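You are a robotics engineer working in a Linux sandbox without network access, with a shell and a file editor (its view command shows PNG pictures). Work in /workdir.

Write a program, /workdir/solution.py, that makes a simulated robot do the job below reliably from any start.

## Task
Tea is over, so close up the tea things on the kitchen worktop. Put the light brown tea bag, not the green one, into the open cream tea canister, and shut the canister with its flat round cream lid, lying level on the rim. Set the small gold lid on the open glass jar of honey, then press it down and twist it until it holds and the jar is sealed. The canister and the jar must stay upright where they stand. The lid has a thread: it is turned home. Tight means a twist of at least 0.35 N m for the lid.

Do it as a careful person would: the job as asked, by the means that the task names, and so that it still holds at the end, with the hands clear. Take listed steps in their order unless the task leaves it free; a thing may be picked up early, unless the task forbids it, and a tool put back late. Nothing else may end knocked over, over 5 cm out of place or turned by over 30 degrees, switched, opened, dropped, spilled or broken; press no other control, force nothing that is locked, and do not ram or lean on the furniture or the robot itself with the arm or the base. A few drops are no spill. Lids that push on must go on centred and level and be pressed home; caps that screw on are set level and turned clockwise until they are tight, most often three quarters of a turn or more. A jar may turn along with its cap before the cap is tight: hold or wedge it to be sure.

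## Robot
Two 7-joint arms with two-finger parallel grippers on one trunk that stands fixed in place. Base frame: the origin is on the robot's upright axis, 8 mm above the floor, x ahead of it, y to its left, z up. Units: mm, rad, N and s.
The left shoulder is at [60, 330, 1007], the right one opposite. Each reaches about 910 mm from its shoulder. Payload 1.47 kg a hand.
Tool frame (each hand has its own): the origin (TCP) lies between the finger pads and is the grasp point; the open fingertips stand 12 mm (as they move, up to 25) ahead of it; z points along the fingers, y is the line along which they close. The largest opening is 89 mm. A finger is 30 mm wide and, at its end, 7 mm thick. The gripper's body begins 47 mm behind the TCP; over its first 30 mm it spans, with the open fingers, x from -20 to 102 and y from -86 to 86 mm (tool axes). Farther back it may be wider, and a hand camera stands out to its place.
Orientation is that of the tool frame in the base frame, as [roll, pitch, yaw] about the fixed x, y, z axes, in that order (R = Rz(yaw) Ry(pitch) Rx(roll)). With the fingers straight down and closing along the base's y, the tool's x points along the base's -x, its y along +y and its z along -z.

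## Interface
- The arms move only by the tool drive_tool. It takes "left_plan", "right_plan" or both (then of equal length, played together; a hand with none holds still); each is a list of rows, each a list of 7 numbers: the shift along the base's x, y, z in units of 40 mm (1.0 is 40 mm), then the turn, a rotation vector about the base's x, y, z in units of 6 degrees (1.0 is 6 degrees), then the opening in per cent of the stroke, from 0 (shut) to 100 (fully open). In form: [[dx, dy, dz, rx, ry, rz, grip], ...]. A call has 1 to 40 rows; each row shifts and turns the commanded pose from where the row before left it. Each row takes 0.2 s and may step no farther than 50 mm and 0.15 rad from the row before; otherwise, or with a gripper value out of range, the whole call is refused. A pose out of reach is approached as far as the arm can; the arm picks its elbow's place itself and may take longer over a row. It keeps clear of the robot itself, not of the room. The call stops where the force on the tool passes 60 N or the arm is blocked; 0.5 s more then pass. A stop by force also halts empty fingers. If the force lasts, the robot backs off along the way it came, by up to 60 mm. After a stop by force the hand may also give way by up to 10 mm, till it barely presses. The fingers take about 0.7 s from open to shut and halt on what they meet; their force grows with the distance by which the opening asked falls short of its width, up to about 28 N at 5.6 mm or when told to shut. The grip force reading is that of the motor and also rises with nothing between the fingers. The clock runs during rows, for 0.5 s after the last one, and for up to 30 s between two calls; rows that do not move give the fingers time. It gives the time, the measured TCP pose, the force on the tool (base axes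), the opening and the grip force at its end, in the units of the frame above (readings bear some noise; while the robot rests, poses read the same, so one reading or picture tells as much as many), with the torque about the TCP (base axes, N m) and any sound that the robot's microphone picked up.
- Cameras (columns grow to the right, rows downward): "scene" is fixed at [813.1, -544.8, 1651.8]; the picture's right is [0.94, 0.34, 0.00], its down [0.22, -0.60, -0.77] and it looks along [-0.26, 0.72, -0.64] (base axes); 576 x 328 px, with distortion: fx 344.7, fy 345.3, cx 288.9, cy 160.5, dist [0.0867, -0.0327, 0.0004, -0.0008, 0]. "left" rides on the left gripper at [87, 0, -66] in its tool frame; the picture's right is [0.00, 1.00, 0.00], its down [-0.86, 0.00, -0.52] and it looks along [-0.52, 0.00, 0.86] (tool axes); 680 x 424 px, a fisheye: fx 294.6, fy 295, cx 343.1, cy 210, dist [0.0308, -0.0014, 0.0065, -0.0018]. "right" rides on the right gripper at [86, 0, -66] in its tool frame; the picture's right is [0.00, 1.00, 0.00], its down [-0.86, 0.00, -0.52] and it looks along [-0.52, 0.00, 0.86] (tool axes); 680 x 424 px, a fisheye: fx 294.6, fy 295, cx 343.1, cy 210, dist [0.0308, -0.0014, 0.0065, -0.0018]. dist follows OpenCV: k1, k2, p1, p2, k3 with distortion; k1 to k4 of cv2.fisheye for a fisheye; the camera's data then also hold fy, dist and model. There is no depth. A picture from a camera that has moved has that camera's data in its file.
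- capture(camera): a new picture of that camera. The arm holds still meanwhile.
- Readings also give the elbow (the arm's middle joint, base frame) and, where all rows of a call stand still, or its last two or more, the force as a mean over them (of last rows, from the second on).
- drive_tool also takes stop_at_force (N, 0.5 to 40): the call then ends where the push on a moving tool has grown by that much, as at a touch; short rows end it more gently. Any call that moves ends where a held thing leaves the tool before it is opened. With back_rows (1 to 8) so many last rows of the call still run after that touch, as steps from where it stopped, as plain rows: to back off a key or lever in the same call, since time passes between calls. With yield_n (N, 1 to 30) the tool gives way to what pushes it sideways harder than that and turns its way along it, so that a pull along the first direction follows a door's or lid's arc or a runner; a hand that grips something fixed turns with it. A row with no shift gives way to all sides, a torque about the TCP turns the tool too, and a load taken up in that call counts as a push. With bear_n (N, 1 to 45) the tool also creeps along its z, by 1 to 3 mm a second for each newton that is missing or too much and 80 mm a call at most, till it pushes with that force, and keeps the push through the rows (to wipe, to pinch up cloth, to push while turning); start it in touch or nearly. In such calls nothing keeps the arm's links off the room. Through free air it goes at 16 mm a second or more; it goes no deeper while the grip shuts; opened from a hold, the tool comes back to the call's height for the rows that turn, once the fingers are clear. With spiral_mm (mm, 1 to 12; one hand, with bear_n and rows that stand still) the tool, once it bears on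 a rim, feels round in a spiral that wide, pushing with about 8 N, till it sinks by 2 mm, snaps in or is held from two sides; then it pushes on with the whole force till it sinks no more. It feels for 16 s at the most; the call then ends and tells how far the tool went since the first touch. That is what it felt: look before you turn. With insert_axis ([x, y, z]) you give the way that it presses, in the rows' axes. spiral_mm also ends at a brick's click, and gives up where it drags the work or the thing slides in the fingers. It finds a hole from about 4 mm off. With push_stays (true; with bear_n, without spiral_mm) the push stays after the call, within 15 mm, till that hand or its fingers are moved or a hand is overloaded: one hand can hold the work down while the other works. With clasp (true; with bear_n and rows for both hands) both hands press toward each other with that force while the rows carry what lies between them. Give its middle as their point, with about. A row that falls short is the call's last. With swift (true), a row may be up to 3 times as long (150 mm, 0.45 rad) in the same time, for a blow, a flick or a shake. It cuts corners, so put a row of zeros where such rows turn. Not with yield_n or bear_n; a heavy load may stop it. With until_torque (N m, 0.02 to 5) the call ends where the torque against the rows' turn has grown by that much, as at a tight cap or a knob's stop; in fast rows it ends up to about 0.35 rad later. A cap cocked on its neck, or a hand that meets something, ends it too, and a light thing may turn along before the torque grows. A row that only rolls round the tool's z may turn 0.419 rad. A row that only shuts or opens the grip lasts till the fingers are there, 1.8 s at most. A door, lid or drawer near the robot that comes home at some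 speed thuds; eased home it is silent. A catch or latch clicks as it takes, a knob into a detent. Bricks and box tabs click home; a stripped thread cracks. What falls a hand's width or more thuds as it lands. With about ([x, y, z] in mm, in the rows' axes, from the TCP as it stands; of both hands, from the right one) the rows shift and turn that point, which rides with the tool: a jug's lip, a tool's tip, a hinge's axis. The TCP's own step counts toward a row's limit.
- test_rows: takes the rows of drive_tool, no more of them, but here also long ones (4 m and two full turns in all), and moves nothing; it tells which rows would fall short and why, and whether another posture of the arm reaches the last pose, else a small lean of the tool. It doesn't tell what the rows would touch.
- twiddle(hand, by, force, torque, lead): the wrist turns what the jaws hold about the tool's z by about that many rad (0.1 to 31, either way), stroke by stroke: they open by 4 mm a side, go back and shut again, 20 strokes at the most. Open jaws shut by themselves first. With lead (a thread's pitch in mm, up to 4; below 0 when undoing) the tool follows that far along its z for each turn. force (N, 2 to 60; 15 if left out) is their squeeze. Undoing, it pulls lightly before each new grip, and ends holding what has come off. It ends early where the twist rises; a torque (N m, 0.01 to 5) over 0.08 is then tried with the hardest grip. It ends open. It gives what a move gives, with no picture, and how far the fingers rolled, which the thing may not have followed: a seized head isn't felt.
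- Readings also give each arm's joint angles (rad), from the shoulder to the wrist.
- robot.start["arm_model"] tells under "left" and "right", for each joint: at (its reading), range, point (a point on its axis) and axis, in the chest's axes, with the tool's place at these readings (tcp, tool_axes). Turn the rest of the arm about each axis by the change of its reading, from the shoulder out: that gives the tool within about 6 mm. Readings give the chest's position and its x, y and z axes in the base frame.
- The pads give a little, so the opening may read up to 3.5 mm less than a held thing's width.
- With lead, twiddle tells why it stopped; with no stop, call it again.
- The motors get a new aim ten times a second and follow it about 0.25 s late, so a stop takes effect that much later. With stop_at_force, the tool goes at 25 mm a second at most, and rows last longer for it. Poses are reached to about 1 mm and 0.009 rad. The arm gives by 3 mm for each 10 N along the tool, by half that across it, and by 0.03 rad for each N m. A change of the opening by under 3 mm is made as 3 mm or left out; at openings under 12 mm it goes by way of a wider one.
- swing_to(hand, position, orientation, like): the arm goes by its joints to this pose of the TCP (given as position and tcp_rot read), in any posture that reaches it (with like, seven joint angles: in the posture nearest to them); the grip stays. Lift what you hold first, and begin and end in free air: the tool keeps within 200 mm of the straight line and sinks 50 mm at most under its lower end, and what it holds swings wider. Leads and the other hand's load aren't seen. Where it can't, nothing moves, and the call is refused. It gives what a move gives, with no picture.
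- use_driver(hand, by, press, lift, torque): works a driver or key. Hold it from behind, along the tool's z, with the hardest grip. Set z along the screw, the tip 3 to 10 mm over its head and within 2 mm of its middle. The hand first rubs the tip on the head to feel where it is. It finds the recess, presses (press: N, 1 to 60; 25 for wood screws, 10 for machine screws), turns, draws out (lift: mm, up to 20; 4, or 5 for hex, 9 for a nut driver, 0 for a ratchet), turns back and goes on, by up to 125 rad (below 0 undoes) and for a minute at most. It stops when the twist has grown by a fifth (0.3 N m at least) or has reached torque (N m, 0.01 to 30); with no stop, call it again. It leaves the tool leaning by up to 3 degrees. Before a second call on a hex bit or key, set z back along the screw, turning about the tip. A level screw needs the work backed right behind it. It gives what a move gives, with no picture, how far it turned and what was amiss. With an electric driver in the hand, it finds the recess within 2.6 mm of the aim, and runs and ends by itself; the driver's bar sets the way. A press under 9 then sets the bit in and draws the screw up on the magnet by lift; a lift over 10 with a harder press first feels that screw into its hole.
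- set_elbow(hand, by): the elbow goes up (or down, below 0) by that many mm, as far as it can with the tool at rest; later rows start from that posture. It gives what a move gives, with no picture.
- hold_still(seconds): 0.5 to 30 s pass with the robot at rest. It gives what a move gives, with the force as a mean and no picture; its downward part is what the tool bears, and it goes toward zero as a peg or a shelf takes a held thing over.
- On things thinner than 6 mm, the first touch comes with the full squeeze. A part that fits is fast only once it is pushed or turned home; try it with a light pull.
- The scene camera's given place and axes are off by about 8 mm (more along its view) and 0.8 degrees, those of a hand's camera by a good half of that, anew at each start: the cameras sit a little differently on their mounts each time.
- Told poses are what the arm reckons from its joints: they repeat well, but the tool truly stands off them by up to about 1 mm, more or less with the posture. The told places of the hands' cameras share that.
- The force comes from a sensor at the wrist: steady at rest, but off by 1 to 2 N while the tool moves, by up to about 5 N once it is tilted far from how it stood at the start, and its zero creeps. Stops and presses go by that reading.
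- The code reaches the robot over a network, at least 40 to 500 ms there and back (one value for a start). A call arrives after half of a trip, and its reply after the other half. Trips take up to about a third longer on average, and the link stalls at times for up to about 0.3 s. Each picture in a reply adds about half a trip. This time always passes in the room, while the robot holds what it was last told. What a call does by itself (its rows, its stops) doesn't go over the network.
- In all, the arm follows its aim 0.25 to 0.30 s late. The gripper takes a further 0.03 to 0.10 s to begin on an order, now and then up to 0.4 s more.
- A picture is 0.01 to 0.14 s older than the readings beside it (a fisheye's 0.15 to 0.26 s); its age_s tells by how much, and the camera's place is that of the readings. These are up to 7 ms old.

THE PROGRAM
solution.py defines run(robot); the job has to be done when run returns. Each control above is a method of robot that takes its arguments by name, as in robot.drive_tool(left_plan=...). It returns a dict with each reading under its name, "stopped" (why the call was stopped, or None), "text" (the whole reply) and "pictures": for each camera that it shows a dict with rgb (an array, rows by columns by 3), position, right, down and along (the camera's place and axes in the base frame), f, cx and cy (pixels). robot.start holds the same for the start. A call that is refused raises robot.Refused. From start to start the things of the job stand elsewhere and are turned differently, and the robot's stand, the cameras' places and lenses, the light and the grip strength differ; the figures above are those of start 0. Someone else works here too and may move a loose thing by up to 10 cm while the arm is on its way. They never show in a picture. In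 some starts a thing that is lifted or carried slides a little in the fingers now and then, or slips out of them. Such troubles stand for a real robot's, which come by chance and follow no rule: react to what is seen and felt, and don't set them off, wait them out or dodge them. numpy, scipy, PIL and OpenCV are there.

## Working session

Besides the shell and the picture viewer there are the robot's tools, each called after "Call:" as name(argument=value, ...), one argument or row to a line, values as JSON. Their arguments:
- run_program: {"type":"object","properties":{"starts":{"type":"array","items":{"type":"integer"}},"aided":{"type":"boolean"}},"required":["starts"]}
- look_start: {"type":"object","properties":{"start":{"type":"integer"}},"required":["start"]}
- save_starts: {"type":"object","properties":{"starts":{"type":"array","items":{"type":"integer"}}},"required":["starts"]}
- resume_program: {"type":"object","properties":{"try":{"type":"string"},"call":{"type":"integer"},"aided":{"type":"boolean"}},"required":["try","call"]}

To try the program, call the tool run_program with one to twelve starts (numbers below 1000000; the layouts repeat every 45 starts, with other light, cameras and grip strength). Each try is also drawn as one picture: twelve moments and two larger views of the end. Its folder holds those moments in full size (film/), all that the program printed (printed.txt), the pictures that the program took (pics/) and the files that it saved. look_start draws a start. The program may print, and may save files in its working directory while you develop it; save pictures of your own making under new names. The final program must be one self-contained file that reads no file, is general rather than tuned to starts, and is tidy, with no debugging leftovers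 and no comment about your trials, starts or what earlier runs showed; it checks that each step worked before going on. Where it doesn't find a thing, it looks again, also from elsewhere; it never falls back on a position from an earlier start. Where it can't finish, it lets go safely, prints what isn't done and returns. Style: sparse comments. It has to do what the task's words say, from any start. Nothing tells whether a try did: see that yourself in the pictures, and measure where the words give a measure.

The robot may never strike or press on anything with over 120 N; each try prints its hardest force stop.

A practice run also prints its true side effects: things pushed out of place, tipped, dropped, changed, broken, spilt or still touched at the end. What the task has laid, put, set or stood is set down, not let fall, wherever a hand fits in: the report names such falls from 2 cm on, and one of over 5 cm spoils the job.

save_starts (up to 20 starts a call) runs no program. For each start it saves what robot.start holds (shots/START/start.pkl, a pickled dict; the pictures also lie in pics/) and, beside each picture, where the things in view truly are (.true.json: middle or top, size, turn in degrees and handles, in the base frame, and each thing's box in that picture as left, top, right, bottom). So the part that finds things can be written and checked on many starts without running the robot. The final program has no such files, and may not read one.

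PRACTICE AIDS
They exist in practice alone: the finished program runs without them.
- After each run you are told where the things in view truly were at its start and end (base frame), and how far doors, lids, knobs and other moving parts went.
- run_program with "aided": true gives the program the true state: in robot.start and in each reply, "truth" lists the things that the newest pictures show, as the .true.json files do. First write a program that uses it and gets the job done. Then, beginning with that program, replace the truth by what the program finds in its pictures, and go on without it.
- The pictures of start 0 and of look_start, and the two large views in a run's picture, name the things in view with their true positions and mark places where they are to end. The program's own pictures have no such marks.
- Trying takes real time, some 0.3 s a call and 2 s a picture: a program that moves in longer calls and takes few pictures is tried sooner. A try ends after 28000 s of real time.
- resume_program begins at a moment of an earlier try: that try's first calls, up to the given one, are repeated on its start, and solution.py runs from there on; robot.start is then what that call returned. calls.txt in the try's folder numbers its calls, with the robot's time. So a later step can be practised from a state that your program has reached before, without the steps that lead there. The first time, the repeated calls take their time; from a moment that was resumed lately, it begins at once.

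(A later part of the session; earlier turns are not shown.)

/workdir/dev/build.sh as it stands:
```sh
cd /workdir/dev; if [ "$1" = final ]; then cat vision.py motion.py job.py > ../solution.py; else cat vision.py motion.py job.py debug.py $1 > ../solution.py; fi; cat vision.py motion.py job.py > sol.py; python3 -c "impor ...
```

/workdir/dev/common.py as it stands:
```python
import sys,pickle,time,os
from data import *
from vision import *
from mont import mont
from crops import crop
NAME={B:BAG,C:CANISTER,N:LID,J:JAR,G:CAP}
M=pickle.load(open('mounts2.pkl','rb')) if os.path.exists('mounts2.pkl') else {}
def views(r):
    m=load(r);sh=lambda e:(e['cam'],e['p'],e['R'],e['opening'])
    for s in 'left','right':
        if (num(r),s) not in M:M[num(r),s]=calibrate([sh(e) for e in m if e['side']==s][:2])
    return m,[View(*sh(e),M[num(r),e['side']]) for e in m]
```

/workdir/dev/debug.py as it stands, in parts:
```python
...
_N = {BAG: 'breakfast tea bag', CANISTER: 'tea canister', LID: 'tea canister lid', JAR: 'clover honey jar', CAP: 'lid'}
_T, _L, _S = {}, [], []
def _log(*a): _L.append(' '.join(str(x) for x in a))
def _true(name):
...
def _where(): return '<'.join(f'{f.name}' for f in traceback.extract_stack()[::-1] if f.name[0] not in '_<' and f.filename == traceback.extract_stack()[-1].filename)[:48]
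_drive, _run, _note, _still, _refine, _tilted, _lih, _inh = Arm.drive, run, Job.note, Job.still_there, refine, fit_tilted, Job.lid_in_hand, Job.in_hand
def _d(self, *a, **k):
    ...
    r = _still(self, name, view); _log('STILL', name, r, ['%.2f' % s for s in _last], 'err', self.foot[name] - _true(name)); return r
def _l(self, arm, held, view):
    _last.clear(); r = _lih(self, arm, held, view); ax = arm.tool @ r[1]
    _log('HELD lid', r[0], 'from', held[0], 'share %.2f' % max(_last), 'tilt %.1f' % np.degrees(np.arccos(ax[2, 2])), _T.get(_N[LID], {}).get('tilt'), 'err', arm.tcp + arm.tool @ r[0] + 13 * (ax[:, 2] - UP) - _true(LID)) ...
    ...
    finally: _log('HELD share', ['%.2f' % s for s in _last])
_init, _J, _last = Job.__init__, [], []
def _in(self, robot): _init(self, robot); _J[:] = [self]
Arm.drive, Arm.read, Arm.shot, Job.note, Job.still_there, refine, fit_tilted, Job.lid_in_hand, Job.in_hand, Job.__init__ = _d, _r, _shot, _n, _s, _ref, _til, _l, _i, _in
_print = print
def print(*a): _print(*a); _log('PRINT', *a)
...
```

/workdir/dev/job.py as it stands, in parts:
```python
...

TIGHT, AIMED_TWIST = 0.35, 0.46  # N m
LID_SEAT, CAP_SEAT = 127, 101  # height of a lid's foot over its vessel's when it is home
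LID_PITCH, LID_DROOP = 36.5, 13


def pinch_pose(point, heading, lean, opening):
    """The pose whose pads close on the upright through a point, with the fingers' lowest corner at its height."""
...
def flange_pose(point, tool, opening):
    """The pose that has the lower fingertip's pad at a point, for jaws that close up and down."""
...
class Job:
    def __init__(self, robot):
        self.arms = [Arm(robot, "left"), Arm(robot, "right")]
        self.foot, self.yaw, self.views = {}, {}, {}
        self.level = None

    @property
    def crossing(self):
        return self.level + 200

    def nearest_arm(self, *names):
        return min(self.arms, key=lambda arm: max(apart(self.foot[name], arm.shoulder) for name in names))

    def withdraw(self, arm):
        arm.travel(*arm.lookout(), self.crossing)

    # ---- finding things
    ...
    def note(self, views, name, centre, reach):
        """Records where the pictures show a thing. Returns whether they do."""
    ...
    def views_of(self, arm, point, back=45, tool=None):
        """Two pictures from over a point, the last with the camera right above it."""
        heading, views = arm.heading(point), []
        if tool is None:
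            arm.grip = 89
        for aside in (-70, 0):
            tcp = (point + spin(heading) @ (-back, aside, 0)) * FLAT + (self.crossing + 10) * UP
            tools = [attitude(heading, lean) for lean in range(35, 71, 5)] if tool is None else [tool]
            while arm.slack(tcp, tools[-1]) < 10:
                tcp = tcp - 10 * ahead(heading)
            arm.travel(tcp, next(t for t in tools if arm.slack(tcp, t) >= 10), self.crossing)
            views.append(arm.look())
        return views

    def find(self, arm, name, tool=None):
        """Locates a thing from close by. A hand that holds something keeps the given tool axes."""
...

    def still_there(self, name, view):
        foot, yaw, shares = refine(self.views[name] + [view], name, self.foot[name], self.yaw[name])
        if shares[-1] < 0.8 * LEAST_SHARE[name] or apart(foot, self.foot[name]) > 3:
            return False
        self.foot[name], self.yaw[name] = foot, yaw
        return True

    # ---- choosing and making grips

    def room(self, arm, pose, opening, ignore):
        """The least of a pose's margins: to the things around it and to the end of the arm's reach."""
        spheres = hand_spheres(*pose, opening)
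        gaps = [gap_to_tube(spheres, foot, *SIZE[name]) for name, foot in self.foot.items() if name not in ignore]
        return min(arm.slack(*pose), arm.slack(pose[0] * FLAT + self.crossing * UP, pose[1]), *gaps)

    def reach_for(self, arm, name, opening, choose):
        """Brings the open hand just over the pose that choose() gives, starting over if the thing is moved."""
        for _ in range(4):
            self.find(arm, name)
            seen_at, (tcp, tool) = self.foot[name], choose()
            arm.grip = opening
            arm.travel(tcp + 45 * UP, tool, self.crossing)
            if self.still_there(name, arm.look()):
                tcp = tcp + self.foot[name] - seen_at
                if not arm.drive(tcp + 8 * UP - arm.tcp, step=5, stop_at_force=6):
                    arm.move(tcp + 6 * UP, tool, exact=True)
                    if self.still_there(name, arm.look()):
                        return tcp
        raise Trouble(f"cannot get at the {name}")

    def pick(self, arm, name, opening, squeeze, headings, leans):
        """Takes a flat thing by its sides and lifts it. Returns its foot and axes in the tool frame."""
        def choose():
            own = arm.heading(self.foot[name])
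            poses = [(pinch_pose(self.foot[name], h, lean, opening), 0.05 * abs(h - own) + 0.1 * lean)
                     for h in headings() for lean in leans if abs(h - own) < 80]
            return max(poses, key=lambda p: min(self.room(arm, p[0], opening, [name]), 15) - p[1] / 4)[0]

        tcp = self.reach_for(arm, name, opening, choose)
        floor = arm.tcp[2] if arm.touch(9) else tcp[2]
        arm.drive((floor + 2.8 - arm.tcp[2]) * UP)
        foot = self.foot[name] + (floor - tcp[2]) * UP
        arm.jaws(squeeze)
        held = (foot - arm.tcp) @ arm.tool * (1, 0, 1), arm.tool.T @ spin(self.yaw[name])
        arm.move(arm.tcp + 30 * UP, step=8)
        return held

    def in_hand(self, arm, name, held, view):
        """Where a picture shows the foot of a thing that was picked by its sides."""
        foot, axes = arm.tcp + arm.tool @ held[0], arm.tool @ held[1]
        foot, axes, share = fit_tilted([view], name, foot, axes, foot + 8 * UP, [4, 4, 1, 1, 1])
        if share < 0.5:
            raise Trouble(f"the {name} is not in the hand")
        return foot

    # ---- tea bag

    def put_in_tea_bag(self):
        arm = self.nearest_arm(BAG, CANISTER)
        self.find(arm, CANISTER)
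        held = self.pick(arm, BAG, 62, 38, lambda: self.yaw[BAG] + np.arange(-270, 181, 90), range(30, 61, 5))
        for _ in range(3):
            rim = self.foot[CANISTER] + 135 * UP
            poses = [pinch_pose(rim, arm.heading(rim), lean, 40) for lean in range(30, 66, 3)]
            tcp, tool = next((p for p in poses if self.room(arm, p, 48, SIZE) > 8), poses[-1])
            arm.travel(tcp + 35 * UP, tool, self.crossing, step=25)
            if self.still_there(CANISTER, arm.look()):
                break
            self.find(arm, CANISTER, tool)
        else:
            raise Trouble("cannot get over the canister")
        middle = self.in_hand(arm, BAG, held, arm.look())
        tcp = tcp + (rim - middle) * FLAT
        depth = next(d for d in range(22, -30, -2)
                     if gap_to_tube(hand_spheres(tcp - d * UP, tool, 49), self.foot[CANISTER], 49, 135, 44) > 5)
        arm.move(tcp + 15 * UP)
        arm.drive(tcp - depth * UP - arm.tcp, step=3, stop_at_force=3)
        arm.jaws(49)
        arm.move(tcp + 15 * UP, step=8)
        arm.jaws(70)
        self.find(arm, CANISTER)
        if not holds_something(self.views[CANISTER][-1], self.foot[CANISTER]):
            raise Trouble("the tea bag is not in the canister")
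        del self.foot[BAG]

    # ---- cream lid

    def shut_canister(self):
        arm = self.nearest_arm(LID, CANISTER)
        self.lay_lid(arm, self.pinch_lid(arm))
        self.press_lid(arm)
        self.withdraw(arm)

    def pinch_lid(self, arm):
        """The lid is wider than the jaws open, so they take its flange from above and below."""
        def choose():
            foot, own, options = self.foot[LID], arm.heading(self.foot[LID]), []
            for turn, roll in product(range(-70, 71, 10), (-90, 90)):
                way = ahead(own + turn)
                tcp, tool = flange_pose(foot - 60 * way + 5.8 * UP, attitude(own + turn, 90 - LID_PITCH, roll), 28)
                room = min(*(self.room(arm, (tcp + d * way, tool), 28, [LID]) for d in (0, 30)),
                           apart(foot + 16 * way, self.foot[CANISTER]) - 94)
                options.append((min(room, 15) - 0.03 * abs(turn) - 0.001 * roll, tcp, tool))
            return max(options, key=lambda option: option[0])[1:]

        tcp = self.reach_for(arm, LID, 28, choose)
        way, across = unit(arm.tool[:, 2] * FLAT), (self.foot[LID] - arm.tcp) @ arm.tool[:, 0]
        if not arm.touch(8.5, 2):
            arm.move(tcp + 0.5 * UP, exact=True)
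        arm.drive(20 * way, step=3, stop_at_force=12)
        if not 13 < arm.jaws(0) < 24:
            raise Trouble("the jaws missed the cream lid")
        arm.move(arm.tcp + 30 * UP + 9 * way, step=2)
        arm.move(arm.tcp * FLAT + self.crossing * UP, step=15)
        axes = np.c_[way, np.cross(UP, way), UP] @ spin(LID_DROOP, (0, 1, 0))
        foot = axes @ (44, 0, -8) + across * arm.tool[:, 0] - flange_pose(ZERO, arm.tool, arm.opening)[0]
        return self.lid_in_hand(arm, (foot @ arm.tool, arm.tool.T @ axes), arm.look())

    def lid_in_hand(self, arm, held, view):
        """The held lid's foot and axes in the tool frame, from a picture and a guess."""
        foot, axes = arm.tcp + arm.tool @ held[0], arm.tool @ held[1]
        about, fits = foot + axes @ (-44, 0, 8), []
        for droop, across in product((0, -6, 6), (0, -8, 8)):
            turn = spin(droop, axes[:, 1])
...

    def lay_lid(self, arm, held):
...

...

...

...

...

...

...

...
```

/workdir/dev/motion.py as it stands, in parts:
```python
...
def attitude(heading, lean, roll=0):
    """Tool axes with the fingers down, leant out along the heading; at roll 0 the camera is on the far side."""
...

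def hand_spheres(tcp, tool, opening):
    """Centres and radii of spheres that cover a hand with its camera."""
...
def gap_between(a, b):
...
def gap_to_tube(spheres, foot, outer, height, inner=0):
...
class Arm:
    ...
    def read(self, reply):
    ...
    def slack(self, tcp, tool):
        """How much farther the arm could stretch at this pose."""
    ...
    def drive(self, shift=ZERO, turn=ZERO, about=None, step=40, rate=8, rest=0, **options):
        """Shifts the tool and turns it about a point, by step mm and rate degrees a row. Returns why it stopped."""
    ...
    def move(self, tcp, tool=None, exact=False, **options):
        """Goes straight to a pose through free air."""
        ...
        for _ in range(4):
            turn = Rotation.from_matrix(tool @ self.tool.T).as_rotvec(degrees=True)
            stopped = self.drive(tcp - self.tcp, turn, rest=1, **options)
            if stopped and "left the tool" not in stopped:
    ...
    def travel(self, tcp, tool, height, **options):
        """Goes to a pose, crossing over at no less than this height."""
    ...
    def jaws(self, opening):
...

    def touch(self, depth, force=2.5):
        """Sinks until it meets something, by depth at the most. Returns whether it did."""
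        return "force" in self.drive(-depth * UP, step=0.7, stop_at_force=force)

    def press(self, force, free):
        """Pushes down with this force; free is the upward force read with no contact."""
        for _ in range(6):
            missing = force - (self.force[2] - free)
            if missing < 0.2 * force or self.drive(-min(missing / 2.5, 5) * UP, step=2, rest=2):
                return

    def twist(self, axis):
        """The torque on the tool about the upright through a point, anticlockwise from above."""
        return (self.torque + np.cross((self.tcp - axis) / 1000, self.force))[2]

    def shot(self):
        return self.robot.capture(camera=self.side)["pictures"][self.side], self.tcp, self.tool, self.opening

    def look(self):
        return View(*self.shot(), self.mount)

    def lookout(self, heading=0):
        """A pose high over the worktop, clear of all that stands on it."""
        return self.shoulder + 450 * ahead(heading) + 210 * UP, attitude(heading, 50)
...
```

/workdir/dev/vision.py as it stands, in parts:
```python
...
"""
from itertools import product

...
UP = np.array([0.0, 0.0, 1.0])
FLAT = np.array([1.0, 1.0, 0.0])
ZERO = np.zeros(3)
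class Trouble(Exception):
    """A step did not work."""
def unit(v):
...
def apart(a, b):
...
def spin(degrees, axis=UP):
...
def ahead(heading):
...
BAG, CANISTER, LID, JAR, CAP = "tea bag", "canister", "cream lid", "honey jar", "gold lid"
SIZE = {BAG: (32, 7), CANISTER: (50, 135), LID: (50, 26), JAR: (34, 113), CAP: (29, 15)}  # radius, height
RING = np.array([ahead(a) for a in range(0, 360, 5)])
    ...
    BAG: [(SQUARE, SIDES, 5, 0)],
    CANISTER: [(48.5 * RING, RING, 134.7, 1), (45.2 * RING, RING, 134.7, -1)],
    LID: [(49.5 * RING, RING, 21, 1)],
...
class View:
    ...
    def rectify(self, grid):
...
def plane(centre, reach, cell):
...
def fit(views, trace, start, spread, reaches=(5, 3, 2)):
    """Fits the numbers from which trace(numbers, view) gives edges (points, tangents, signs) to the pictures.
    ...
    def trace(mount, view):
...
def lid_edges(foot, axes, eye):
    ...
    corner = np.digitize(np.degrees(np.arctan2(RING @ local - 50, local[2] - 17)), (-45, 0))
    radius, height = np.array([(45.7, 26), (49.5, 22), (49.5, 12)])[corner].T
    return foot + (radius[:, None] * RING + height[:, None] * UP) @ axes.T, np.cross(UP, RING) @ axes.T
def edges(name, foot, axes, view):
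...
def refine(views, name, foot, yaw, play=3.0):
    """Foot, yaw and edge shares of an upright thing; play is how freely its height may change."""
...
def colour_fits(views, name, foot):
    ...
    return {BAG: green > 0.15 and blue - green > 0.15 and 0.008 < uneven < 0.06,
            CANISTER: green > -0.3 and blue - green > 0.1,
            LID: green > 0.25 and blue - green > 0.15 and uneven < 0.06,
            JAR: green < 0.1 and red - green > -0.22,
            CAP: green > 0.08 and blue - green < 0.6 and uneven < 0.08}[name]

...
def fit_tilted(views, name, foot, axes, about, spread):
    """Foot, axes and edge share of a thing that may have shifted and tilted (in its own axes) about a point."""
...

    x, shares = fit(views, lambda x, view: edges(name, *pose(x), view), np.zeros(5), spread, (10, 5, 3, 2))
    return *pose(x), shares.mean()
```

```bash
cd /workdir/dev; cp job.py job_old.py; python3 - <<'EOF'
import re
v=open('vision.py').read()
v=v.replace("CANISTER: [(48.5 * RING, RING, 134.7, 1), (45.2 * RING, RING, 134.7, -1)]","CANISTER: [(48.3 * RING, RING, 135, 1), (45.5 * RING, RING, 135, -1)]")
v=v.replace("[(45.7, 26), (49.5, 22), (49.5, 12)]","[(46, 26), (49.7, 22), (49.8, 11.3)]")
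v=v.replace("CANISTER: green > -0.3 and blue - green > 0.1,","CANISTER: green > -0.45 and blue - green > 0,")
v=v.replace("CAP: green > 0.08 and blue - green < 0.6 and uneven < 0.08}","CAP: green > 0.08 and blue - green < 0.6 and uneven < 0.12}")
v=v.replace('''    x, shares = fit(views, lambda x, view: edges(name, *pose(x), view), np.zeros(5), spread, (10, 5, 3, 2))
''','''    def trace(x, view):
        points, tangents, signs = edges(name, *pose(x), view)
        return points, tangents, signs * (name == LID)

    x, shares = fit(views, trace, np.zeros(5), spread, (8, 5, 3, 2))
''')
v+='''

def floor_hue(view, foot):
    """How red and dark the inside of the canister is, place by place."""
    grid = plane(foot + 6 * UP, 44, 1)
    hue = view.rectify(grid)[0] @ np.float32([1, -1.3, 0])
    return cv2.GaussianBlur(hue, (0, 0), 2.5)[apart(grid, foot) < 39]
'''
open('vision.py','w').write(v)
m=open('motion.py').read()
a=m.index('    def touch(');b=m.index('    def twist(')
m=m[:a]+'''    def touch(self, depth, force=2.5):
        """Sinks until it is stopped twice at one height, by depth at the most. Returns whether it was."""
        lowest, stopped_at = self.tcp[2] - depth, np.inf
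        for _ in range(6):
            if "force" in self.drive((lowest - self.tcp[2]) * UP, step=0.7, stop_at_force=force):
                if self.tcp[2] > stopped_at - 1:
                    return True
                stopped_at = self.tcp[2]
            elif self.tcp[2] < lowest + 2:
                break
        return stopped_at < lowest + 3

    def press(self, force, free):
        """Pushes down with this force; free is the upward force read with no contact. Returns how far it drove."""
        depth = 0
        for _ in range(12):
            step = min((force - self.force[2] + free) / 2, 10)
            if step < 1 or self.drive(-step * UP, step=3, rest=2):
                break
            depth += step
        return depth

'''+m[b:]
open('motion.py','w').write(m)
j=open('job.py').read()
head=j[:j.index('    # ---- choosing and making grips')]
head=head.replace('TIGHT, AIMED_TWIST = 0.35, 0.46','TIGHT, AIMED_TWIST = 0.35, 0.5').replace('self.level + 200','self.level + 210').replace('(self.crossing + 10) * UP','self.crossing * UP')
head=head.replace('''        self.arms = [Arm(robot, "left"), Arm(robot, "right")]
        self.foot, self.yaw, self.views = {}, {}, {}
        self.level = None
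''','''        self.arms = [Arm(robot, "left"), Arm(robot, "right")]
        self.troubles = Trouble, robot.Refused
        self.foot, self.yaw, self.views = {}, {}, {}
        self.level = self.arms[0].shoulder[2]
        self.held = None  # the held thing's foot and axes in the tool frame
        self.taken_from = {}  # for an arm that holds something: its pose and opening at the pick
        self.empty_hue, self.high_side, self.twist = None, None, 0
''')
head=head.replace('''    def nearest_arm(self, *names):
        return min(self.arms, key=lambda arm: max(apart(self.foot[name], arm.shoulder) for name in names))

    def withdraw(self, arm):
        arm.travel(*arm.lookout(), self.crossing)
''','''    def arm_for(self, *names):
        """The arm nearer to these things; the other makes way."""
        arm, other = sorted(self.arms, key=lambda arm: max(apart(self.foot[name], arm.shoulder) for name in names))
        self.withdraw(other)
        return arm

    def withdraw(self, arm):
        if np.linalg.norm(arm.tcp - arm.lookout()[0]) > 5:
            arm.travel(*arm.lookout(), self.crossing)

    def accomplish(self, step, worked):
        for _ in range(4):
            self.guarded(step)
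            if self.guarded(worked):
                return True
        return False

    def guarded(self, action):
        try:
            return action()
        except self.troubles as trouble:
            print("Trouble:", trouble)
            self.let_go()

    def let_go(self):
        """Sets down what is held where it was taken, and takes the hands away."""
        for arm in self.arms:
            with suppress(*self.troubles):
                if arm in self.taken_from:
                    tcp, tool, opening = self.taken_from[arm]
                    arm.travel(tcp + 35 * UP, tool, self.crossing, step=15)
                    arm.touch(34, 5)
                    self.release(arm, opening)
                    arm.drive(-25 * arm.tool[:, 2], step=5)
            with suppress(*self.troubles):
                self.withdraw(arm)

    def release(self, arm, opening):
        arm.jaws(opening)
        del self.taken_from[arm]
''')
body='''    # ---- choosing and making grips

    def room(self, arm, pose, opening, ignore):
        """The least of a pose's margins: to the things around it and to the end of the arm's reach."""
        spheres = hand_spheres(*pose, opening)
        gaps = [gap_to_tube(spheres, foot, *SIZE[name]) for name, foot in self.foot.items() if name not in ignore]
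        return min(arm.slack(*pose), arm.slack(pose[0] * FLAT + self.crossing * UP, pose[1]), *gaps)

    def least_lean(self, arm, point, start):
        """The steepest way, from start on, in which the fingers reach down to a point."""
        return next((lean for lean in range(start, 65, 2)
                     if self.room(arm, pinch_pose(point, arm.heading(point), lean, 50), 50, SIZE) > 10), 65)

    def reach_for(self, arm, name, opening, choose):
        """Brings the open hand just over the pose that choose() gives, starting over if the thing is moved."""
        for _ in range(4):
            self.find(arm, name)
            seen_at, (tcp, tool) = self.foot[name], choose()
            arm.grip = opening
            arm.travel(tcp + 45 * UP, tool, self.crossing)
            if self.still_there(name, arm.look()):
                tcp = tcp + self.foot[name] - seen_at
                if not arm.drive(tcp + 8 * UP - arm.tcp, step=5, stop_at_force=6):
                    arm.move(tcp + 6 * UP, tool, exact=True)
                    if self.still_there(name, arm.look()):
                        return tcp
        raise Trouble(f"cannot get at the {name}")

    def pick(self, arm, name, opening, squeeze, headings, leans):
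        """Takes a flat thing by its sides and lifts it."""
        def choose():
            own = arm.heading(self.foot[name])
            poses = [(pinch_pose(self.foot[name], h, lean, opening), 0.05 * abs(h - own) + 0.1 * lean)
                     for h in headings() for lean in leans if abs(h - own) < 80]
            return max(poses, key=lambda p: min(self.room(arm, p[0], opening, [name]), 15) - p[1] / 4)[0]

        tcp = self.reach_for(arm, name, opening, choose)
        if not arm.touch(22):
            raise Trouble(f"found no ground beside the {name}")
        foot = self.foot[name] + (arm.tcp - tcp) * UP
        arm.drive(2.8 * UP)
        self.taken_from[arm] = arm.tcp, arm.tool, opening
        arm.jaws(squeeze)
        self.held = (foot - arm.tcp) @ arm.tool * (1, 0, 1), arm.tool.T @ facing(arm.tool)
        arm.move(arm.tcp + 30 * UP, step=8)

    def pinch_lid(self, arm):
        """The cream lid is wider than the jaws open, so they take its flange from above and below."""
        def choose():
            foot, own, options = self.foot[LID], arm.heading(self.foot[LID]), []
            for turn, roll in product(range(-70, 71, 10), (-90, 90)):
                way = ahead(own + turn)
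                tcp, tool = flange_pose(foot - 60 * way + 5.8 * UP, attitude(own + turn, 90 - LID_PITCH, roll), 28)
                room = min(*(self.room(arm, (tcp + d * way, tool), 28, [LID]) for d in (0, 30)),
                           apart(foot + 16 * way, self.foot[CANISTER]) - 94)
                options.append((min(room, 15) - 0.03 * abs(turn) - 0.001 * roll, tcp, tool))
            return max(options, key=lambda option: option[0])[1:]

        tcp = self.reach_for(arm, LID, 28, choose)
        way, across = facing(arm.tool)[:, 0], (self.foot[LID] - arm.tcp) @ arm.tool[:, 0]
        if not arm.touch(8.5, 2):
            arm.move(tcp + 0.5 * UP, exact=True)
        arm.drive(20 * way, step=3, stop_at_force=12)
        if not 13 < arm.jaws(0) < 25:
            arm.jaws(28)
            arm.drive(-20 * way, step=5)
            raise Trouble("the jaws missed the cream lid")
        self.taken_from[arm] = arm.tcp, arm.tool, 28
        arm.move(arm.tcp + 30 * UP + 9 * way, step=2)
        arm.move(arm.tcp * FLAT + self.crossing * UP, step=15)
        axes = facing(arm.tool) @ spin(LID_DROOP, (0, 1, 0))
        foot = axes @ (44, 0, -8) + across * arm.tool[:, 0] - flange_pose(ZERO, arm.tool, arm.opening)[0]
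        self.held = foot @ arm.tool, arm.tool.T @ axes
        self.check_hold(arm, LID, arm.look())

    # ---- carrying

    def check_hold(self, arm, name, view):
        """Updates from a picture how the held thing sits in the fingers."""
        if arm.opening < 8:
            del self.taken_from[arm]
            raise Trouble(f"the {name} slipped out of the fingers")
        pivot, spread, guesses = PLAY_IN_HAND[name]
        foot, axes = arm.tcp + arm.tool @ self.held[0], arm.tool @ self.held[1]
        about, fits = foot + axes @ pivot, []
        for forward, across, droop in product(*guesses):
            turn, shift = spin(droop, axes[:, 1]), axes @ (forward, across, 0)
            guess = about + shift + turn @ (foot - about)
            fits.append(fit_tilted([view], name, guess, turn @ axes, about + shift, spread))
        foot, axes, share = max(fits, key=lambda f: f[2] - 0.006 * np.linalg.norm(f[0] - foot))
        if share > 0.5:
            self.held = (foot - arm.tcp) @ arm.tool, arm.tool.T @ axes

    def over(self, arm, vessel, forward, height, tilt):
        """The pose that has the held thing's foot at this place from a vessel's mouth, its far side tilted down."""
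        heading = arm.heading(self.foot[vessel])
        tool = spin(heading) @ spin(tilt, (0, 1, 0)) @ self.held[1].T
        return self.foot[vessel] + spin(heading) @ (forward, 0, SIZE[vessel][1] + height) - tool @ self.held[0], tool

    def bring(self, arm, name, vessel, *place):
        """Carries the held thing to a place over a vessel, until a picture from there confirms both."""
        found_again = False
        for _ in range(5):
            arm.travel(*self.over(arm, vessel, *place), self.crossing, step=18, rate=5)
            view, seen_at = arm.look(), self.foot[vessel]
            self.check_hold(arm, name, view)
            if not (self.still_there(vessel, view) or found_again):
                found_again = apart(self.find(arm, vessel, arm.tool), seen_at) < 3
            elif np.linalg.norm(self.over(arm, vessel, *place)[0] - arm.tcp) < 6:
                return
        raise Trouble(f"cannot get the {name} over the {vessel}")

    def ease_on(self, arm, vessel, forward, tilt):
        """Dips a tilted lid's far edge past the rim, draws it against the rim, which centres it, and rights it."""
        arm.move(*self.over(arm, vessel, forward, 22, DIP), step=15, rate=4)
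        arm.move(*self.over(arm, vessel, forward, 11, DIP), exact=True, step=6)
        arm.touch(13, 3)
        axes = spin(arm.heading(self.foot[vessel]))
        arm.drive(axes @ (-1.5 * forward, 0, 0), step=1)
        far_edge = arm.tcp + arm.tool @ self.held[0] + axes @ (SIZE[vessel][0] - 6, 0, 0)
        arm.drive(turn=(tilt - DIP) * axes[:, 1], about=far_edge, rate=1)

    def is_on(self, name, vessel, height):
        """Whether a lid is seen on its vessel."""
        seat = self.foot[vessel] + height * UP
        return self.note(self.views_of(self.arm_for(vessel), seat), name, seat, 24)

    def fingertips_on(self, arm, point):
        heading, lean = arm.heading(point), self.least_lean(arm, point + 30 * ahead(arm.heading(point)), 25)
        return pinch_pose(point + 2 * ahead(heading), heading, lean, 0)

    def push_down(self, arm, tcp, tool, force):
        """Presses with shut fingers at a pose and returns how far above it they came to rest."""
        arm.move(tcp + 16 * UP, tool)
        free = arm.force[2]
        if not arm.touch(26, 3):
            raise Trouble("the fingers found no lid to press")
        depth = arm.press(force, free)
        height = arm.tcp[2] - tcp[2]
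        arm.drive((depth + 12) * UP, step=10)
        return height

    # ---- tea bag

    def put_in_tea_bag(self):
        arm = self.arm_for(BAG, CANISTER)
        if self.empty_hue is None:
            self.empty_hue = self.look_into_canister()
        self.pick(arm, BAG, 62, 38, lambda: self.yaw[BAG] + np.arange(-270, 181, 90), range(30, 61, 5))
        tilt = np.degrees(np.arccos(-arm.tool[2, 2])) - self.least_lean(arm, self.foot[CANISTER] + 135 * UP, 30)
        self.bring(arm, BAG, CANISTER, 0, 35, tilt)
        for height in range(-22, 30, 2):
            tcp, tool = self.over(arm, CANISTER, 0, height, tilt)
            if gap_to_tube(hand_spheres(tcp, tool, 49), self.foot[CANISTER], 49, 135, 44) > 5:
                break
        above = self.over(arm, CANISTER, 0, 30, tilt)
        arm.move(*above)
        arm.drive(tcp - arm.tcp, step=3, stop_at_force=3)
        self.release(arm, 49)
        arm.move(*above, step=8)
        arm.jaws(70)

    def look_into_canister(self):
        self.find(self.arm_for(BAG, CANISTER), CANISTER)
        return floor_hue(self.views[CANISTER][-1], self.foot[CANISTER])

    def tea_bag_is_in(self):
        if self.empty_hue is None or np.ptp(np.percentile(self.look_into_canister() - self.empty_hue, (20, 92))) < 0.05:
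            return False
        del self.foot[BAG]
        return True

    # ---- cream lid

    def lay_on_cream_lid(self):
        arm = self.arm_for(LID, CANISTER)
        self.pinch_lid(arm)
        self.bring(arm, LID, CANISTER, -3, 45, DIP)
        loaded = arm.force[2]
        self.ease_on(arm, CANISTER, -3.5, 5)
        arm.touch(8, 2.5)
        self.release(arm, arm.opening + 9)
        for _ in range(4):  # the lower finger lies on the rim and would drag the canister along
            if arm.force[2] > loaded + 0.8:
                arm.drive(1.5 * arm.tool[:, 1] * np.sign(arm.tool[2, 1]), rest=3)
        arm.drive(-30 * arm.tool[:, 2], step=3)

    def cream_lid_is_on(self):
        return self.is_on(LID, CANISTER, LID_SEAT + 3)

    def press_cream_lid(self):
        arm = self.arm_for(CANISTER)
        if self.high_side is not None:
            self.nudge_cream_lid(arm)
        arm.jaws(0)
        tcp, tool = self.fingertips_on(arm, self.top_when_home(LID, CANISTER, LID_SEAT))
        arm.travel(tcp + 25 * UP, tool, self.crossing)
        self.push_down(arm, tcp, tool, 48)

    def nudge_cream_lid(self, arm):
        """Pushes a lid that hangs on the rim inward from its high side."""
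        lid, way, self.high_side = self.foot[LID], self.high_side, None
        tcp, tool = self.fingertips_on(arm, lid * FLAT + 50 * way + (self.foot[CANISTER][2] + 140) * UP)
        while gap_to_tube(hand_spheres(tcp, tool, 0), lid, 49, 26) < 6:
            tcp = tcp + way
        arm.jaws(0)
        arm.travel(tcp, tool, self.crossing, step=10)
        arm.drive(-13 * way, step=1, stop_at_force=5)
        arm.move(tcp, step=5)
        if not self.cream_lid_is_on():
            raise Trouble("the cream lid is no longer on the canister")

    def top_when_home(self, name, vessel, seat):
        return self.foot[name] * FLAT + (self.foot[vessel][2] + seat + SIZE[name][1]) * UP

    def feel_lid(self, name, vessel, seat, force):
        """How far a lid stands proud of its seat at three spots, and the directions of these from its middle."""
        arm, top = self.arm_for(vessel), self.top_when_home(name, vessel, seat)
        spots = np.array([ahead(arm.heading(top) + a) for a in (180, 60, -60)])
        tcp, tool = self.fingertips_on(arm, top)
        arm.jaws(0)
        arm.travel(tcp + 25 * UP, tool, self.crossing)
        return [self.push_down(arm, tcp + 0.55 * SIZE[name][0] * spot, tool, force) for spot in spots], spots

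    def cream_lid_is_home(self):
        heights, spots = self.feel_lid(LID, CANISTER, LID_SEAT, 15)
        if np.ptp(heights) > 1.8:
            self.high_side = unit(heights @ spots)
        return np.ptp(heights) <= 1.8 and np.mean(heights) < 3

    # ---- gold lid

    def set_on_gold_lid(self):
        arm = self.arm_for(JAR, CAP)
        lean = self.least_lean(arm, self.find(arm, JAR) + 113 * UP, 15) + DIP
        self.pick(arm, CAP, 70, 0, lambda: range(-150, 151, 10), range(min(lean, 64), 65, 4))
        self.bring(arm, CAP, JAR, -65, 25, 0)
        if abs(arm.opening - 57) > 4:
            raise Trouble("the gold lid sits badly in the fingers")
        self.ease_on(arm, JAR, 3.5, 0)
        arm.touch(12, 5)
        if arm.tcp[2] > self.over(arm, JAR, 0, -5, 0)[0][2]:
            arm.drive(rest=2, bear_n=8, spiral_mm=4, insert_axis=[0, 0, -1])
        if arm.tcp[2] > self.over(arm, JAR, 0, -4.5, 0)[0][2]:
            raise Trouble("the gold lid does not go over the jar's neck")
        self.release(arm, 70)
        arm.move(arm.tcp + 30 * UP, step=8)

    def gold_lid_is_on(self):
        if not self.is_on(CAP, JAR, CAP_SEAT + 3):
            return False
        self.foot[JAR] = self.foot[CAP] * FLAT + self.foot[JAR] * UP
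        return True

    def widest_stroke(self, arm, leans, fits):
        """The lean and the headings, from and to, of the longest clockwise stroke on the gold lid."""
        point, best = self.foot[JAR] + (CAP_SEAT + 3.5) * UP, (-99, None)
        own = arm.heading(point)
        for lean in leans:
            run = []
            for heading in own + np.arange(75, -76, -5):
                pose = pinch_pose(point, heading, lean, 57)
                run = run[-14:] + [heading] if self.room(arm, pose, 68, [JAR, CAP]) > 10 and fits(pose) else []
                if len(run) > 4:
                    merit = run[0] - heading - 0.2 * abs(lean - 15) - 0.1 * abs((run[0] + heading) / 2 - own)
                    best = max(best, (merit, (lean, run[0], heading)), key=lambda b: b[0])
        return best

    def plan_hold(self, arm, other):
        """The other hand's pose on the jar and the stroke that stays clear of it; None if it cannot reach."""
        jar, best = self.foot[JAR], (-99, None)
        for turn, (height, lean) in product(range(-40, 41, 10), ((66, 73), (46, 69))):
            way, tool = ahead(other.heading(jar) + turn), attitude(other.heading(jar) + turn, lean)
            tcp = jar + height * UP - 10 * way
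            approach = min(self.room(other, (tcp - d * way, tool), 89, [JAR, CAP]) for d in (25, 70))
            if other.slack(tcp, tool) > 2 and approach > 15:
                holder = hand_spheres(tcp, tool, 66)
                merit, stroke = self.widest_stroke(arm, range(5, 76, 10), lambda pose: all(
                    gap_between(hand_spheres(pose[0] + lift * UP, pose[1], 68), holder) > 7 for lift in (0, 25, 50)))
                best = max(best, (merit - 0.2 * abs(turn), stroke and (tcp, tool, stroke)), key=lambda b: b[0])
        return best[1]

    def tighten_gold_lid(self):
        if not self.gold_lid_is_on():
            raise Trouble("the gold lid is no longer on the jar")
        arm = self.arm_for(JAR)
        other = self.arms[arm is self.arms[0]]
        plan = self.plan_hold(arm, other)
        if plan is None:
            return self.screw(arm, self.widest_stroke(arm, range(15, 61, 5), lambda pose: True)[1], False)
        tcp, tool, stroke = plan
        behind = tcp - 65 * facing(tool)[:, 0]
        self.withdraw(arm)
        other.grip = 89
        other.travel(behind, tool, self.crossing + 10, step=25)
        try:
            other.drive(tcp - other.tcp, step=5, stop_at_force=6)
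            if abs(other.jaws(0) - 67) > 5:
                raise Trouble("the other hand missed the jar")
            self.screw(arm, stroke, True)
        finally:
            other.jaws(89)
            other.move(behind, tool, step=15)
            self.withdraw(other)

    def screw(self, arm, stroke, jar_held):
        """Turns the gold lid home stroke by stroke.

        If the jar is not held, the fingertips bear on the lid's top, which wedges the jar against the worktop.
        """
        if stroke is None:
            raise Trouble("there is no room to turn the gold lid")
        lean, start, end = stroke
        height, wide, push = (3.5, 68, 8) if jar_held else (24, 44, 53)
        axis = self.foot[JAR] + (CAP_SEAT + height) * UP
        arm.grip = wide
        try:
            arm.travel(*pinch_pose(axis + 35 * UP, start, lean, 57), self.crossing + 40, step=25)
            foot, _, shares = refine([arm.look()], CAP, self.foot[CAP], 0, 0.5)
            if jar_held and shares[0] > 0.5 and apart(foot, axis) < 6:
                axis = foot * FLAT + axis * UP
            tcp, tool = pinch_pose(axis, start, lean, 57)
            twists = []
            for _ in range(int(720 / (start - end))):
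                arm.move(tcp, tool, exact=True, step=8)
                free, idle = arm.force[2], arm.twist(axis)
                if not (abs(arm.jaws(0) - 57) < 4 if jar_held else arm.touch(16, 4)):
                    raise Trouble("the fingers missed the gold lid")
                arm.press(push, free)
                if arm.drive(turn=(end - start) * UP, about=axis, rate=3, rest=2, until_torque=0.22):
                    arm.press(push, free)
                    for _ in range(int((start - end - turn_between(arm.tool, tool)[2]) / 1.5)):
                        arm.drive(turn=-1.5 * UP, about=axis, rest=2)
                        twists.append(arm.twist(axis) - idle)
                        if turned_home(twists):
                            break
                arm.jaws(wide) if jar_held else arm.unload(free)
                arm.move(arm.tcp * FLAT + tcp * UP, exact=True)
                if turned_home(twists):
                    break
                arm.drive(turn=turn_between(arm.tool, tool) * UP, about=axis)
            self.twist = max([self.twist, *twists])
        finally:
            arm.jaws(wide)
            arm.move(arm.tcp + 50 * UP, step=10)
            arm.travel(*arm.lookout(), self.crossing + 40)

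    def jar_is_sealed(self):
        if self.twist < TIGHT or not self.gold_lid_is_on():
            return False
        heights, _ = self.feel_lid(CAP, JAR, CAP_SEAT, 6)
        return np.ptp(heights) < 1.5 and np.mean(heights) < 3


def turned_home(twists):
    """Whether the twist is high enough, or has stopped growing because something slips."""
    return max(twists, default=0) >= AIMED_TWIST or len(twists) > 16 and max(twists[-12:]) < max(twists[:-12]) + 0.01


def run(robot):
    job = Job(robot)
    steps = [("find the tea things", job.find_things, lambda: len(job.foot) == len(SIZE)),
             ("put the tea bag into the canister", job.put_in_tea_bag, job.tea_bag_is_in),
             ("lay the cream lid on the canister", job.lay_on_cream_lid, job.cream_lid_is_on),
             ("press the cream lid home", job.press_cream_lid, job.cream_lid_is_home),
             ("set the gold lid on the honey jar", job.set_on_gold_lid, job.gold_lid_is_on),
             ("screw the gold lid tight", job.tighten_gold_lid, job.jar_is_sealed)]
    while steps and job.accomplish(*steps[0][1:]):
        del steps[0]
    job.let_go()
    if steps:
        print("Not done:", "; ".join(step[0] for step in steps))
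    else:
        print(f"Done. The gold lid took a twist of {job.twist:.2f} N m.")
'''
head=head.replace('LID_PITCH, LID_DROOP = 36.5, 13\n','''LID_PITCH, LID_DROOP, DIP = 36.5, 13, 9

# How a held thing can shift: its pivot, the spread of its shifts and tilts, and guesses forward, across and of droop.
PLAY_IN_HAND = {
    BAG: ((0, 0, 4), (3, 0.3, 0.3, 0.1, 0.5), ((0, -7, 7), (0,), (0,))),
    LID: ((-44, 0, 8), (0.7, 3, 0.5, 0.5, 3), ((0,), (0, -8, 8), (0, -7, 7))),
    CAP: ((0, 0, 8), (2, 0.2, 0.3, 0.1, 0.5), ((0, -5, 5), (0,), (0,))),
}
''')
open('job.py','w').write(head+body)
m=open('motion.py').read()
m=m.replace('''def hand_spheres(''','''def facing(tool):
    """Level axes whose x is the heading of the fingers."""
    return spin(np.degrees(np.arctan2(tool[1, 2], tool[0, 2])))


def turn_between(axes, others):
    return Rotation.from_matrix(others @ axes.T).as_rotvec(degrees=True)


def hand_spheres(''')
m=m.replace('''            turn = Rotation.from_matrix(tool @ self.tool.T).as_rotvec(degrees=True)
            stopped = self.drive(tcp - self.tcp, turn, rest=1, **options)''','''            stopped = self.drive(tcp - self.tcp, turn_between(self.tool, tool), rest=1, **options)''')
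m=m.replace('''    def twist(self''','''    def unload(self, free):
        for _ in range(8):
            if self.force[2] - free < 4:
                return
            self.drive((self.force[2] - free) / 1.5 * UP, step=10, rest=2)

    def twist(self''')
m=m.replace(''' Returns how far it drove."""
        depth = 0
''','''"""
''').replace('''                break
            depth += step
        return depth
''','''                return
''')
open('motion.py','w').write(m)
j=open('job.py').read()
j=j.replace('''        depth = arm.press(force, free)
        height = arm.tcp[2] - tcp[2]
        arm.drive((depth + 12) * UP, step=10)
''','''        arm.press(force, free)
        height = arm.tcp[2] - tcp[2]
        arm.unload(free)
        arm.move(tcp + 16 * UP, tool)
''')
open('job.py','w').write(j)
v=open('vision.py').read().replace('from itertools import product','from contextlib import suppress\nfrom itertools import product');open('vision.py','w').write(v)
d=open('debug.py').read()
a=d.index('def _l(self');b=d.index('_init, _J')
d=d[:a]+'''def _c(self, arm, name, view):
    _last.clear(); h = self.held; _chk(self, arm, name, view); r = self.held; ax = arm.tool @ r[1]
    _log('HELD', name, r[0], 'from', h[0], 'share %.2f' % max(_last), 'tilt %.1f' % np.degrees(np.arcsin(-ax[2, 0])), _T.get(_N[name], {}).get('tilt'), 'err', (arm.tcp + arm.tool @ r[0] + SIZE[name][1] / 2 * (ax[:, 2] - UP) - _true(name)) @ facing(arm.tool))
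def _wrap(name, show):
    f = getattr(Job, name)
    def g(self, *a):
        r = f(self, *a); _log('CALL', name, show(self, a, r)); return r
    setattr(Job, name, g)
_wrap('feel_lid', lambda s, a, r: np.array(r[0]))
_wrap('plan_hold', lambda s, a, r: r and (r[0] - s.foot[JAR], np.array(r[2]), a[0].side))
_wrap('look_into_canister', lambda s, a, r: s.empty_hue is not None and '%.3f' % np.ptp(np.percentile(r - s.empty_hue, (20, 92))))
_wrap('release', lambda s, a, r: [(a[0].tcp - s.over(a[0], v, 0, 0, 0)[0]) @ facing(a[0].tool) for v in (JAR,) if apart(a[0].tcp, s.foot[v]) < 50])
for _k in 'tea_bag_is_in cream_lid_is_on cream_lid_is_home gold_lid_is_on jar_is_sealed'.split(): _wrap(_k, lambda s, a, r: r)
_th = turned_home
def turned_home(t):
    r = _th(t)
    if r: _log('TWISTS', *['%.2f' % x for x in t])
    return r
'''+d[b:]
d=d.replace('_lih, _inh = ','_chk = ').replace('Job.lid_in_hand, Job.in_hand','Job.check_hold').replace('_til, _l, _i, _in','_til, _c, _in')
open('debug.py','w').write(d)
EOF
sh build.sh; python3 -c "
import sys;sys.path.insert(0,'/workdir');import solution"; time python3 t_detect.py | tail -12
```

```text
40  -1 76/ 0 60/ 0 | 39/ 0 48/ 0 | 88/ 0 70/ 0 | 39/ 0 45/ 0 | 84/ 0 79/ 0 | 6
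44  -2 74/39 65/ 0 | 32/ 0 41/ 0 | 85/ 0 83/ 0 | 55/ 0 37/ 0 | 83/ 0 65/ 0 | 6
[[ 0.58  0.48  0.71  1.    0.58  1.23]
 [ 0.62 -0.21  0.98  0.67  0.62  0.02]
 [ 0.79  0.19 -0.17  0.74  0.59  0.89]
 [ 0.02 -0.01  0.48  0.56  0.62  0.23]
 [ 1.23  0.28  0.12  0.81  0.45  1.05]
 [ 0.82 -0.19  0.91  0.64  0.55  0.07]
 [ 0.55  0.33  1.11  0.71  0.78  0.99]
 [-0.23 -0.04  0.97  0.69  0.8   0.06]
 [ 0.62  0.36  0.3   0.77  0.88  1.16]
 [ 0.46  0.3   0.89  0.48  0.87  0.03]]
real	1m22.717s
user	2m35.211s
sys	0m4.581s
```

```bash
cd /workdir/dev; cat t_detect.py | head -20; python3 t_detect.py | head -24
```

```text
from common import *
from multiprocessing import Pool
cv2.setNumThreads(1)
t=time.time()
for r in RUNS:views(r)
pickle.dump(M,open('mounts2.pkl','wb'));M0=pickle.load(open('mounts_true.pkl','rb'));D=np.array([M[k]-M0[k] for k in M]);print(D.mean(0),D.std(0),np.abs(D).max(0),time.time()-t)
def job(r):
    m,vs=views(r);out='%2d '%num(r);t=time.time();z=worktop_height([vs[:2],vs[2:4]]);out+='%3.0f'%(z-foot(m[-1],C)[2]);E=[]
    for n in NAME:
        c=foot(m[-1],n)
        for f in detect([v for e,v in zip(m,vs) if len(e['tag'])==1],NAME[n],*((np.array([700,0,z+4]),650) if n!=B else (foot(m[-1],C),300))),detect([v for e,v in zip(m,vs) if e['tag']==n],NAME[n],c+[5,5,1],130):
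            ok=[np.linalg.norm(x[1]-c)<8 for x in f];E.append(f[0][1]-c if f and ok[0] else [np.nan]*3)
            out+=' %2.0f/%2.0f'%(100*max([x[0] for x,o in zip(f,ok) if o]+[0]),100*max([x[0] for x,o in zip(f,ok) if not o]+[0]))
        out+=' |'
    return out+' %.0f'%(time.time()-t),E
print(*NAME.values());EE=[]
for o,E in Pool(2).imap(job,RUNS):print(o);EE.append(E)
print(np.c_[np.nanmean(EE,0),np.nanstd(EE,0)])
[ 0.15  0.2  -0.06  0.11 -0.06  0.01] [0.28 0.3  0.33 0.16 0.13 0.04] [1.52 1.05 1.28 0.5  0.7  0.11] 2.262281656265259
tea bag canister cream lid honey jar gold lid
 0  -1 73/ 0 61/ 0 | 36/ 0 39/ 0 | 85/ 0 83/ 0 | 37/ 0 38/ 0 | 80/ 0 73/ 0 | 6
 1  -3 67/ 0 70/ 0 | 50/ 0 41/ 0 | 85/ 0 83/ 0 | 70/ 0 45/ 0 |  0/ 0 60/ 0 | 7
 2  -2 73/ 0 58/ 0 | 41/ 0 40/ 0 | 87/ 0 72/ 0 | 63/ 0 42/ 0 | 90/ 0 75/ 0 | 6
 3   0 69/ 0 63/ 0 | 38/ 0 29/ 0 | 86/ 0 81/ 0 | 32/ 0 41/ 0 | 80/ 0 64/ 0 | 6
 4   0 77/ 0 65/ 0 | 45/ 0 45/ 0 | 88/ 0 73/ 0 | 48/ 0 35/ 0 | 86/ 0 88/ 0 | 6
 5  -1 75/ 0 53/37 | 38/ 0 41/ 0 | 84/ 0 63/ 0 | 59/ 0 35/ 0 | 86/ 0 80/ 0 | 6
 6   0 73/36 55/ 0 | 47/ 0 46/ 0 | 85/ 0 75/ 0 | 46/ 0 30/ 0 | 84/ 0 89/ 0 | 6
 7  -1 73/ 0 56/ 0 | 40/ 0 41/ 0 | 85/ 0 72/ 0 | 36/ 0 37/ 0 | 82/ 0 57/ 0 | 6
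 8  -1 76/ 0 53/ 0 | 49/ 0 41/ 0 | 91/ 0 87/ 0 | 38/ 0 37/ 0 | 82/ 0 87/ 0 | 6
12  -1 71/ 0 54/ 0 | 43/ 0 41/ 0 | 88/ 0 74/ 0 | 48/ 0 34/ 0 | 87/ 0 67/ 0 | 7
16   0 61/ 0 59/ 0 | 29/ 0 46/ 0 | 72/ 0 50/ 0 | 50/ 0 36/ 0 | 86/ 0 89/ 0 | 7
17  -1 72/37 65/ 0 | 40/ 0 52/ 0 | 88/ 0 76/ 0 | 52/ 0 34/ 0 | 88/ 0 69/ 0 | 7
19   0 57/ 0 66/ 0 | 52/ 0 44/ 0 | 79/ 0 73/ 0 | 46/ 0 40/ 0 | 89/ 0 91/ 0 | 7
21  -1 58/ 0 70/34 | 33/ 0 36/ 0 | 76/ 0 58/ 0 | 48/ 0 43/ 0 | 86/ 0 91/ 0 | 7
23   1 73/ 0 65/ 0 | 40/ 0 44/ 0 | 87/ 0 82/ 0 | 45/ 0 46/ 0 | 79/ 0 61/ 0 | 6
26   2 49/ 0 53/ 0 | 41/ 0 50/ 0 | 83/ 0 68/ 0 | 43/ 0 41/ 0 | 76/ 0 85/ 0 | 6
27   0 72/ 0 61/ 0 | 24/ 0 39/ 0 | 81/ 0 64/ 0 | 41/ 0 28/ 0 | 82/ 0 73/ 0 | 6
28  -1 63/ 0 61/ 0 | 39/ 0 45/ 0 | 83/ 0 61/ 0 | 45/ 0 32/ 0 | 88/41 89/ 0 | 6
31   0 73/ 0 57/ 0 | 33/ 0 43/ 0 | 89/ 0 67/ 0 | 38/ 0 42/ 0 | 80/ 0 87/ 0 | 6
33  -1 72/ 0 63/ 0 | 46/ 0 40/ 0 | 86/ 0 69/ 0 | 36/ 0 41/ 0 | 86/ 0 85/ 0 | 6
34  -2 77/ 0 52/ 0 | 46/ 0 36/ 0 | 84/ 0 55/ 0 | 55/ 0 42/ 0 | 88/ 0 86/ 0 | 6
37  -1 67/ 0 57/ 0 | 49/ 0 48/ 0 | 85/ 0 85/ 0 | 62/ 0 42/ 0 |  0/ 0 91/ 0 | 8
```

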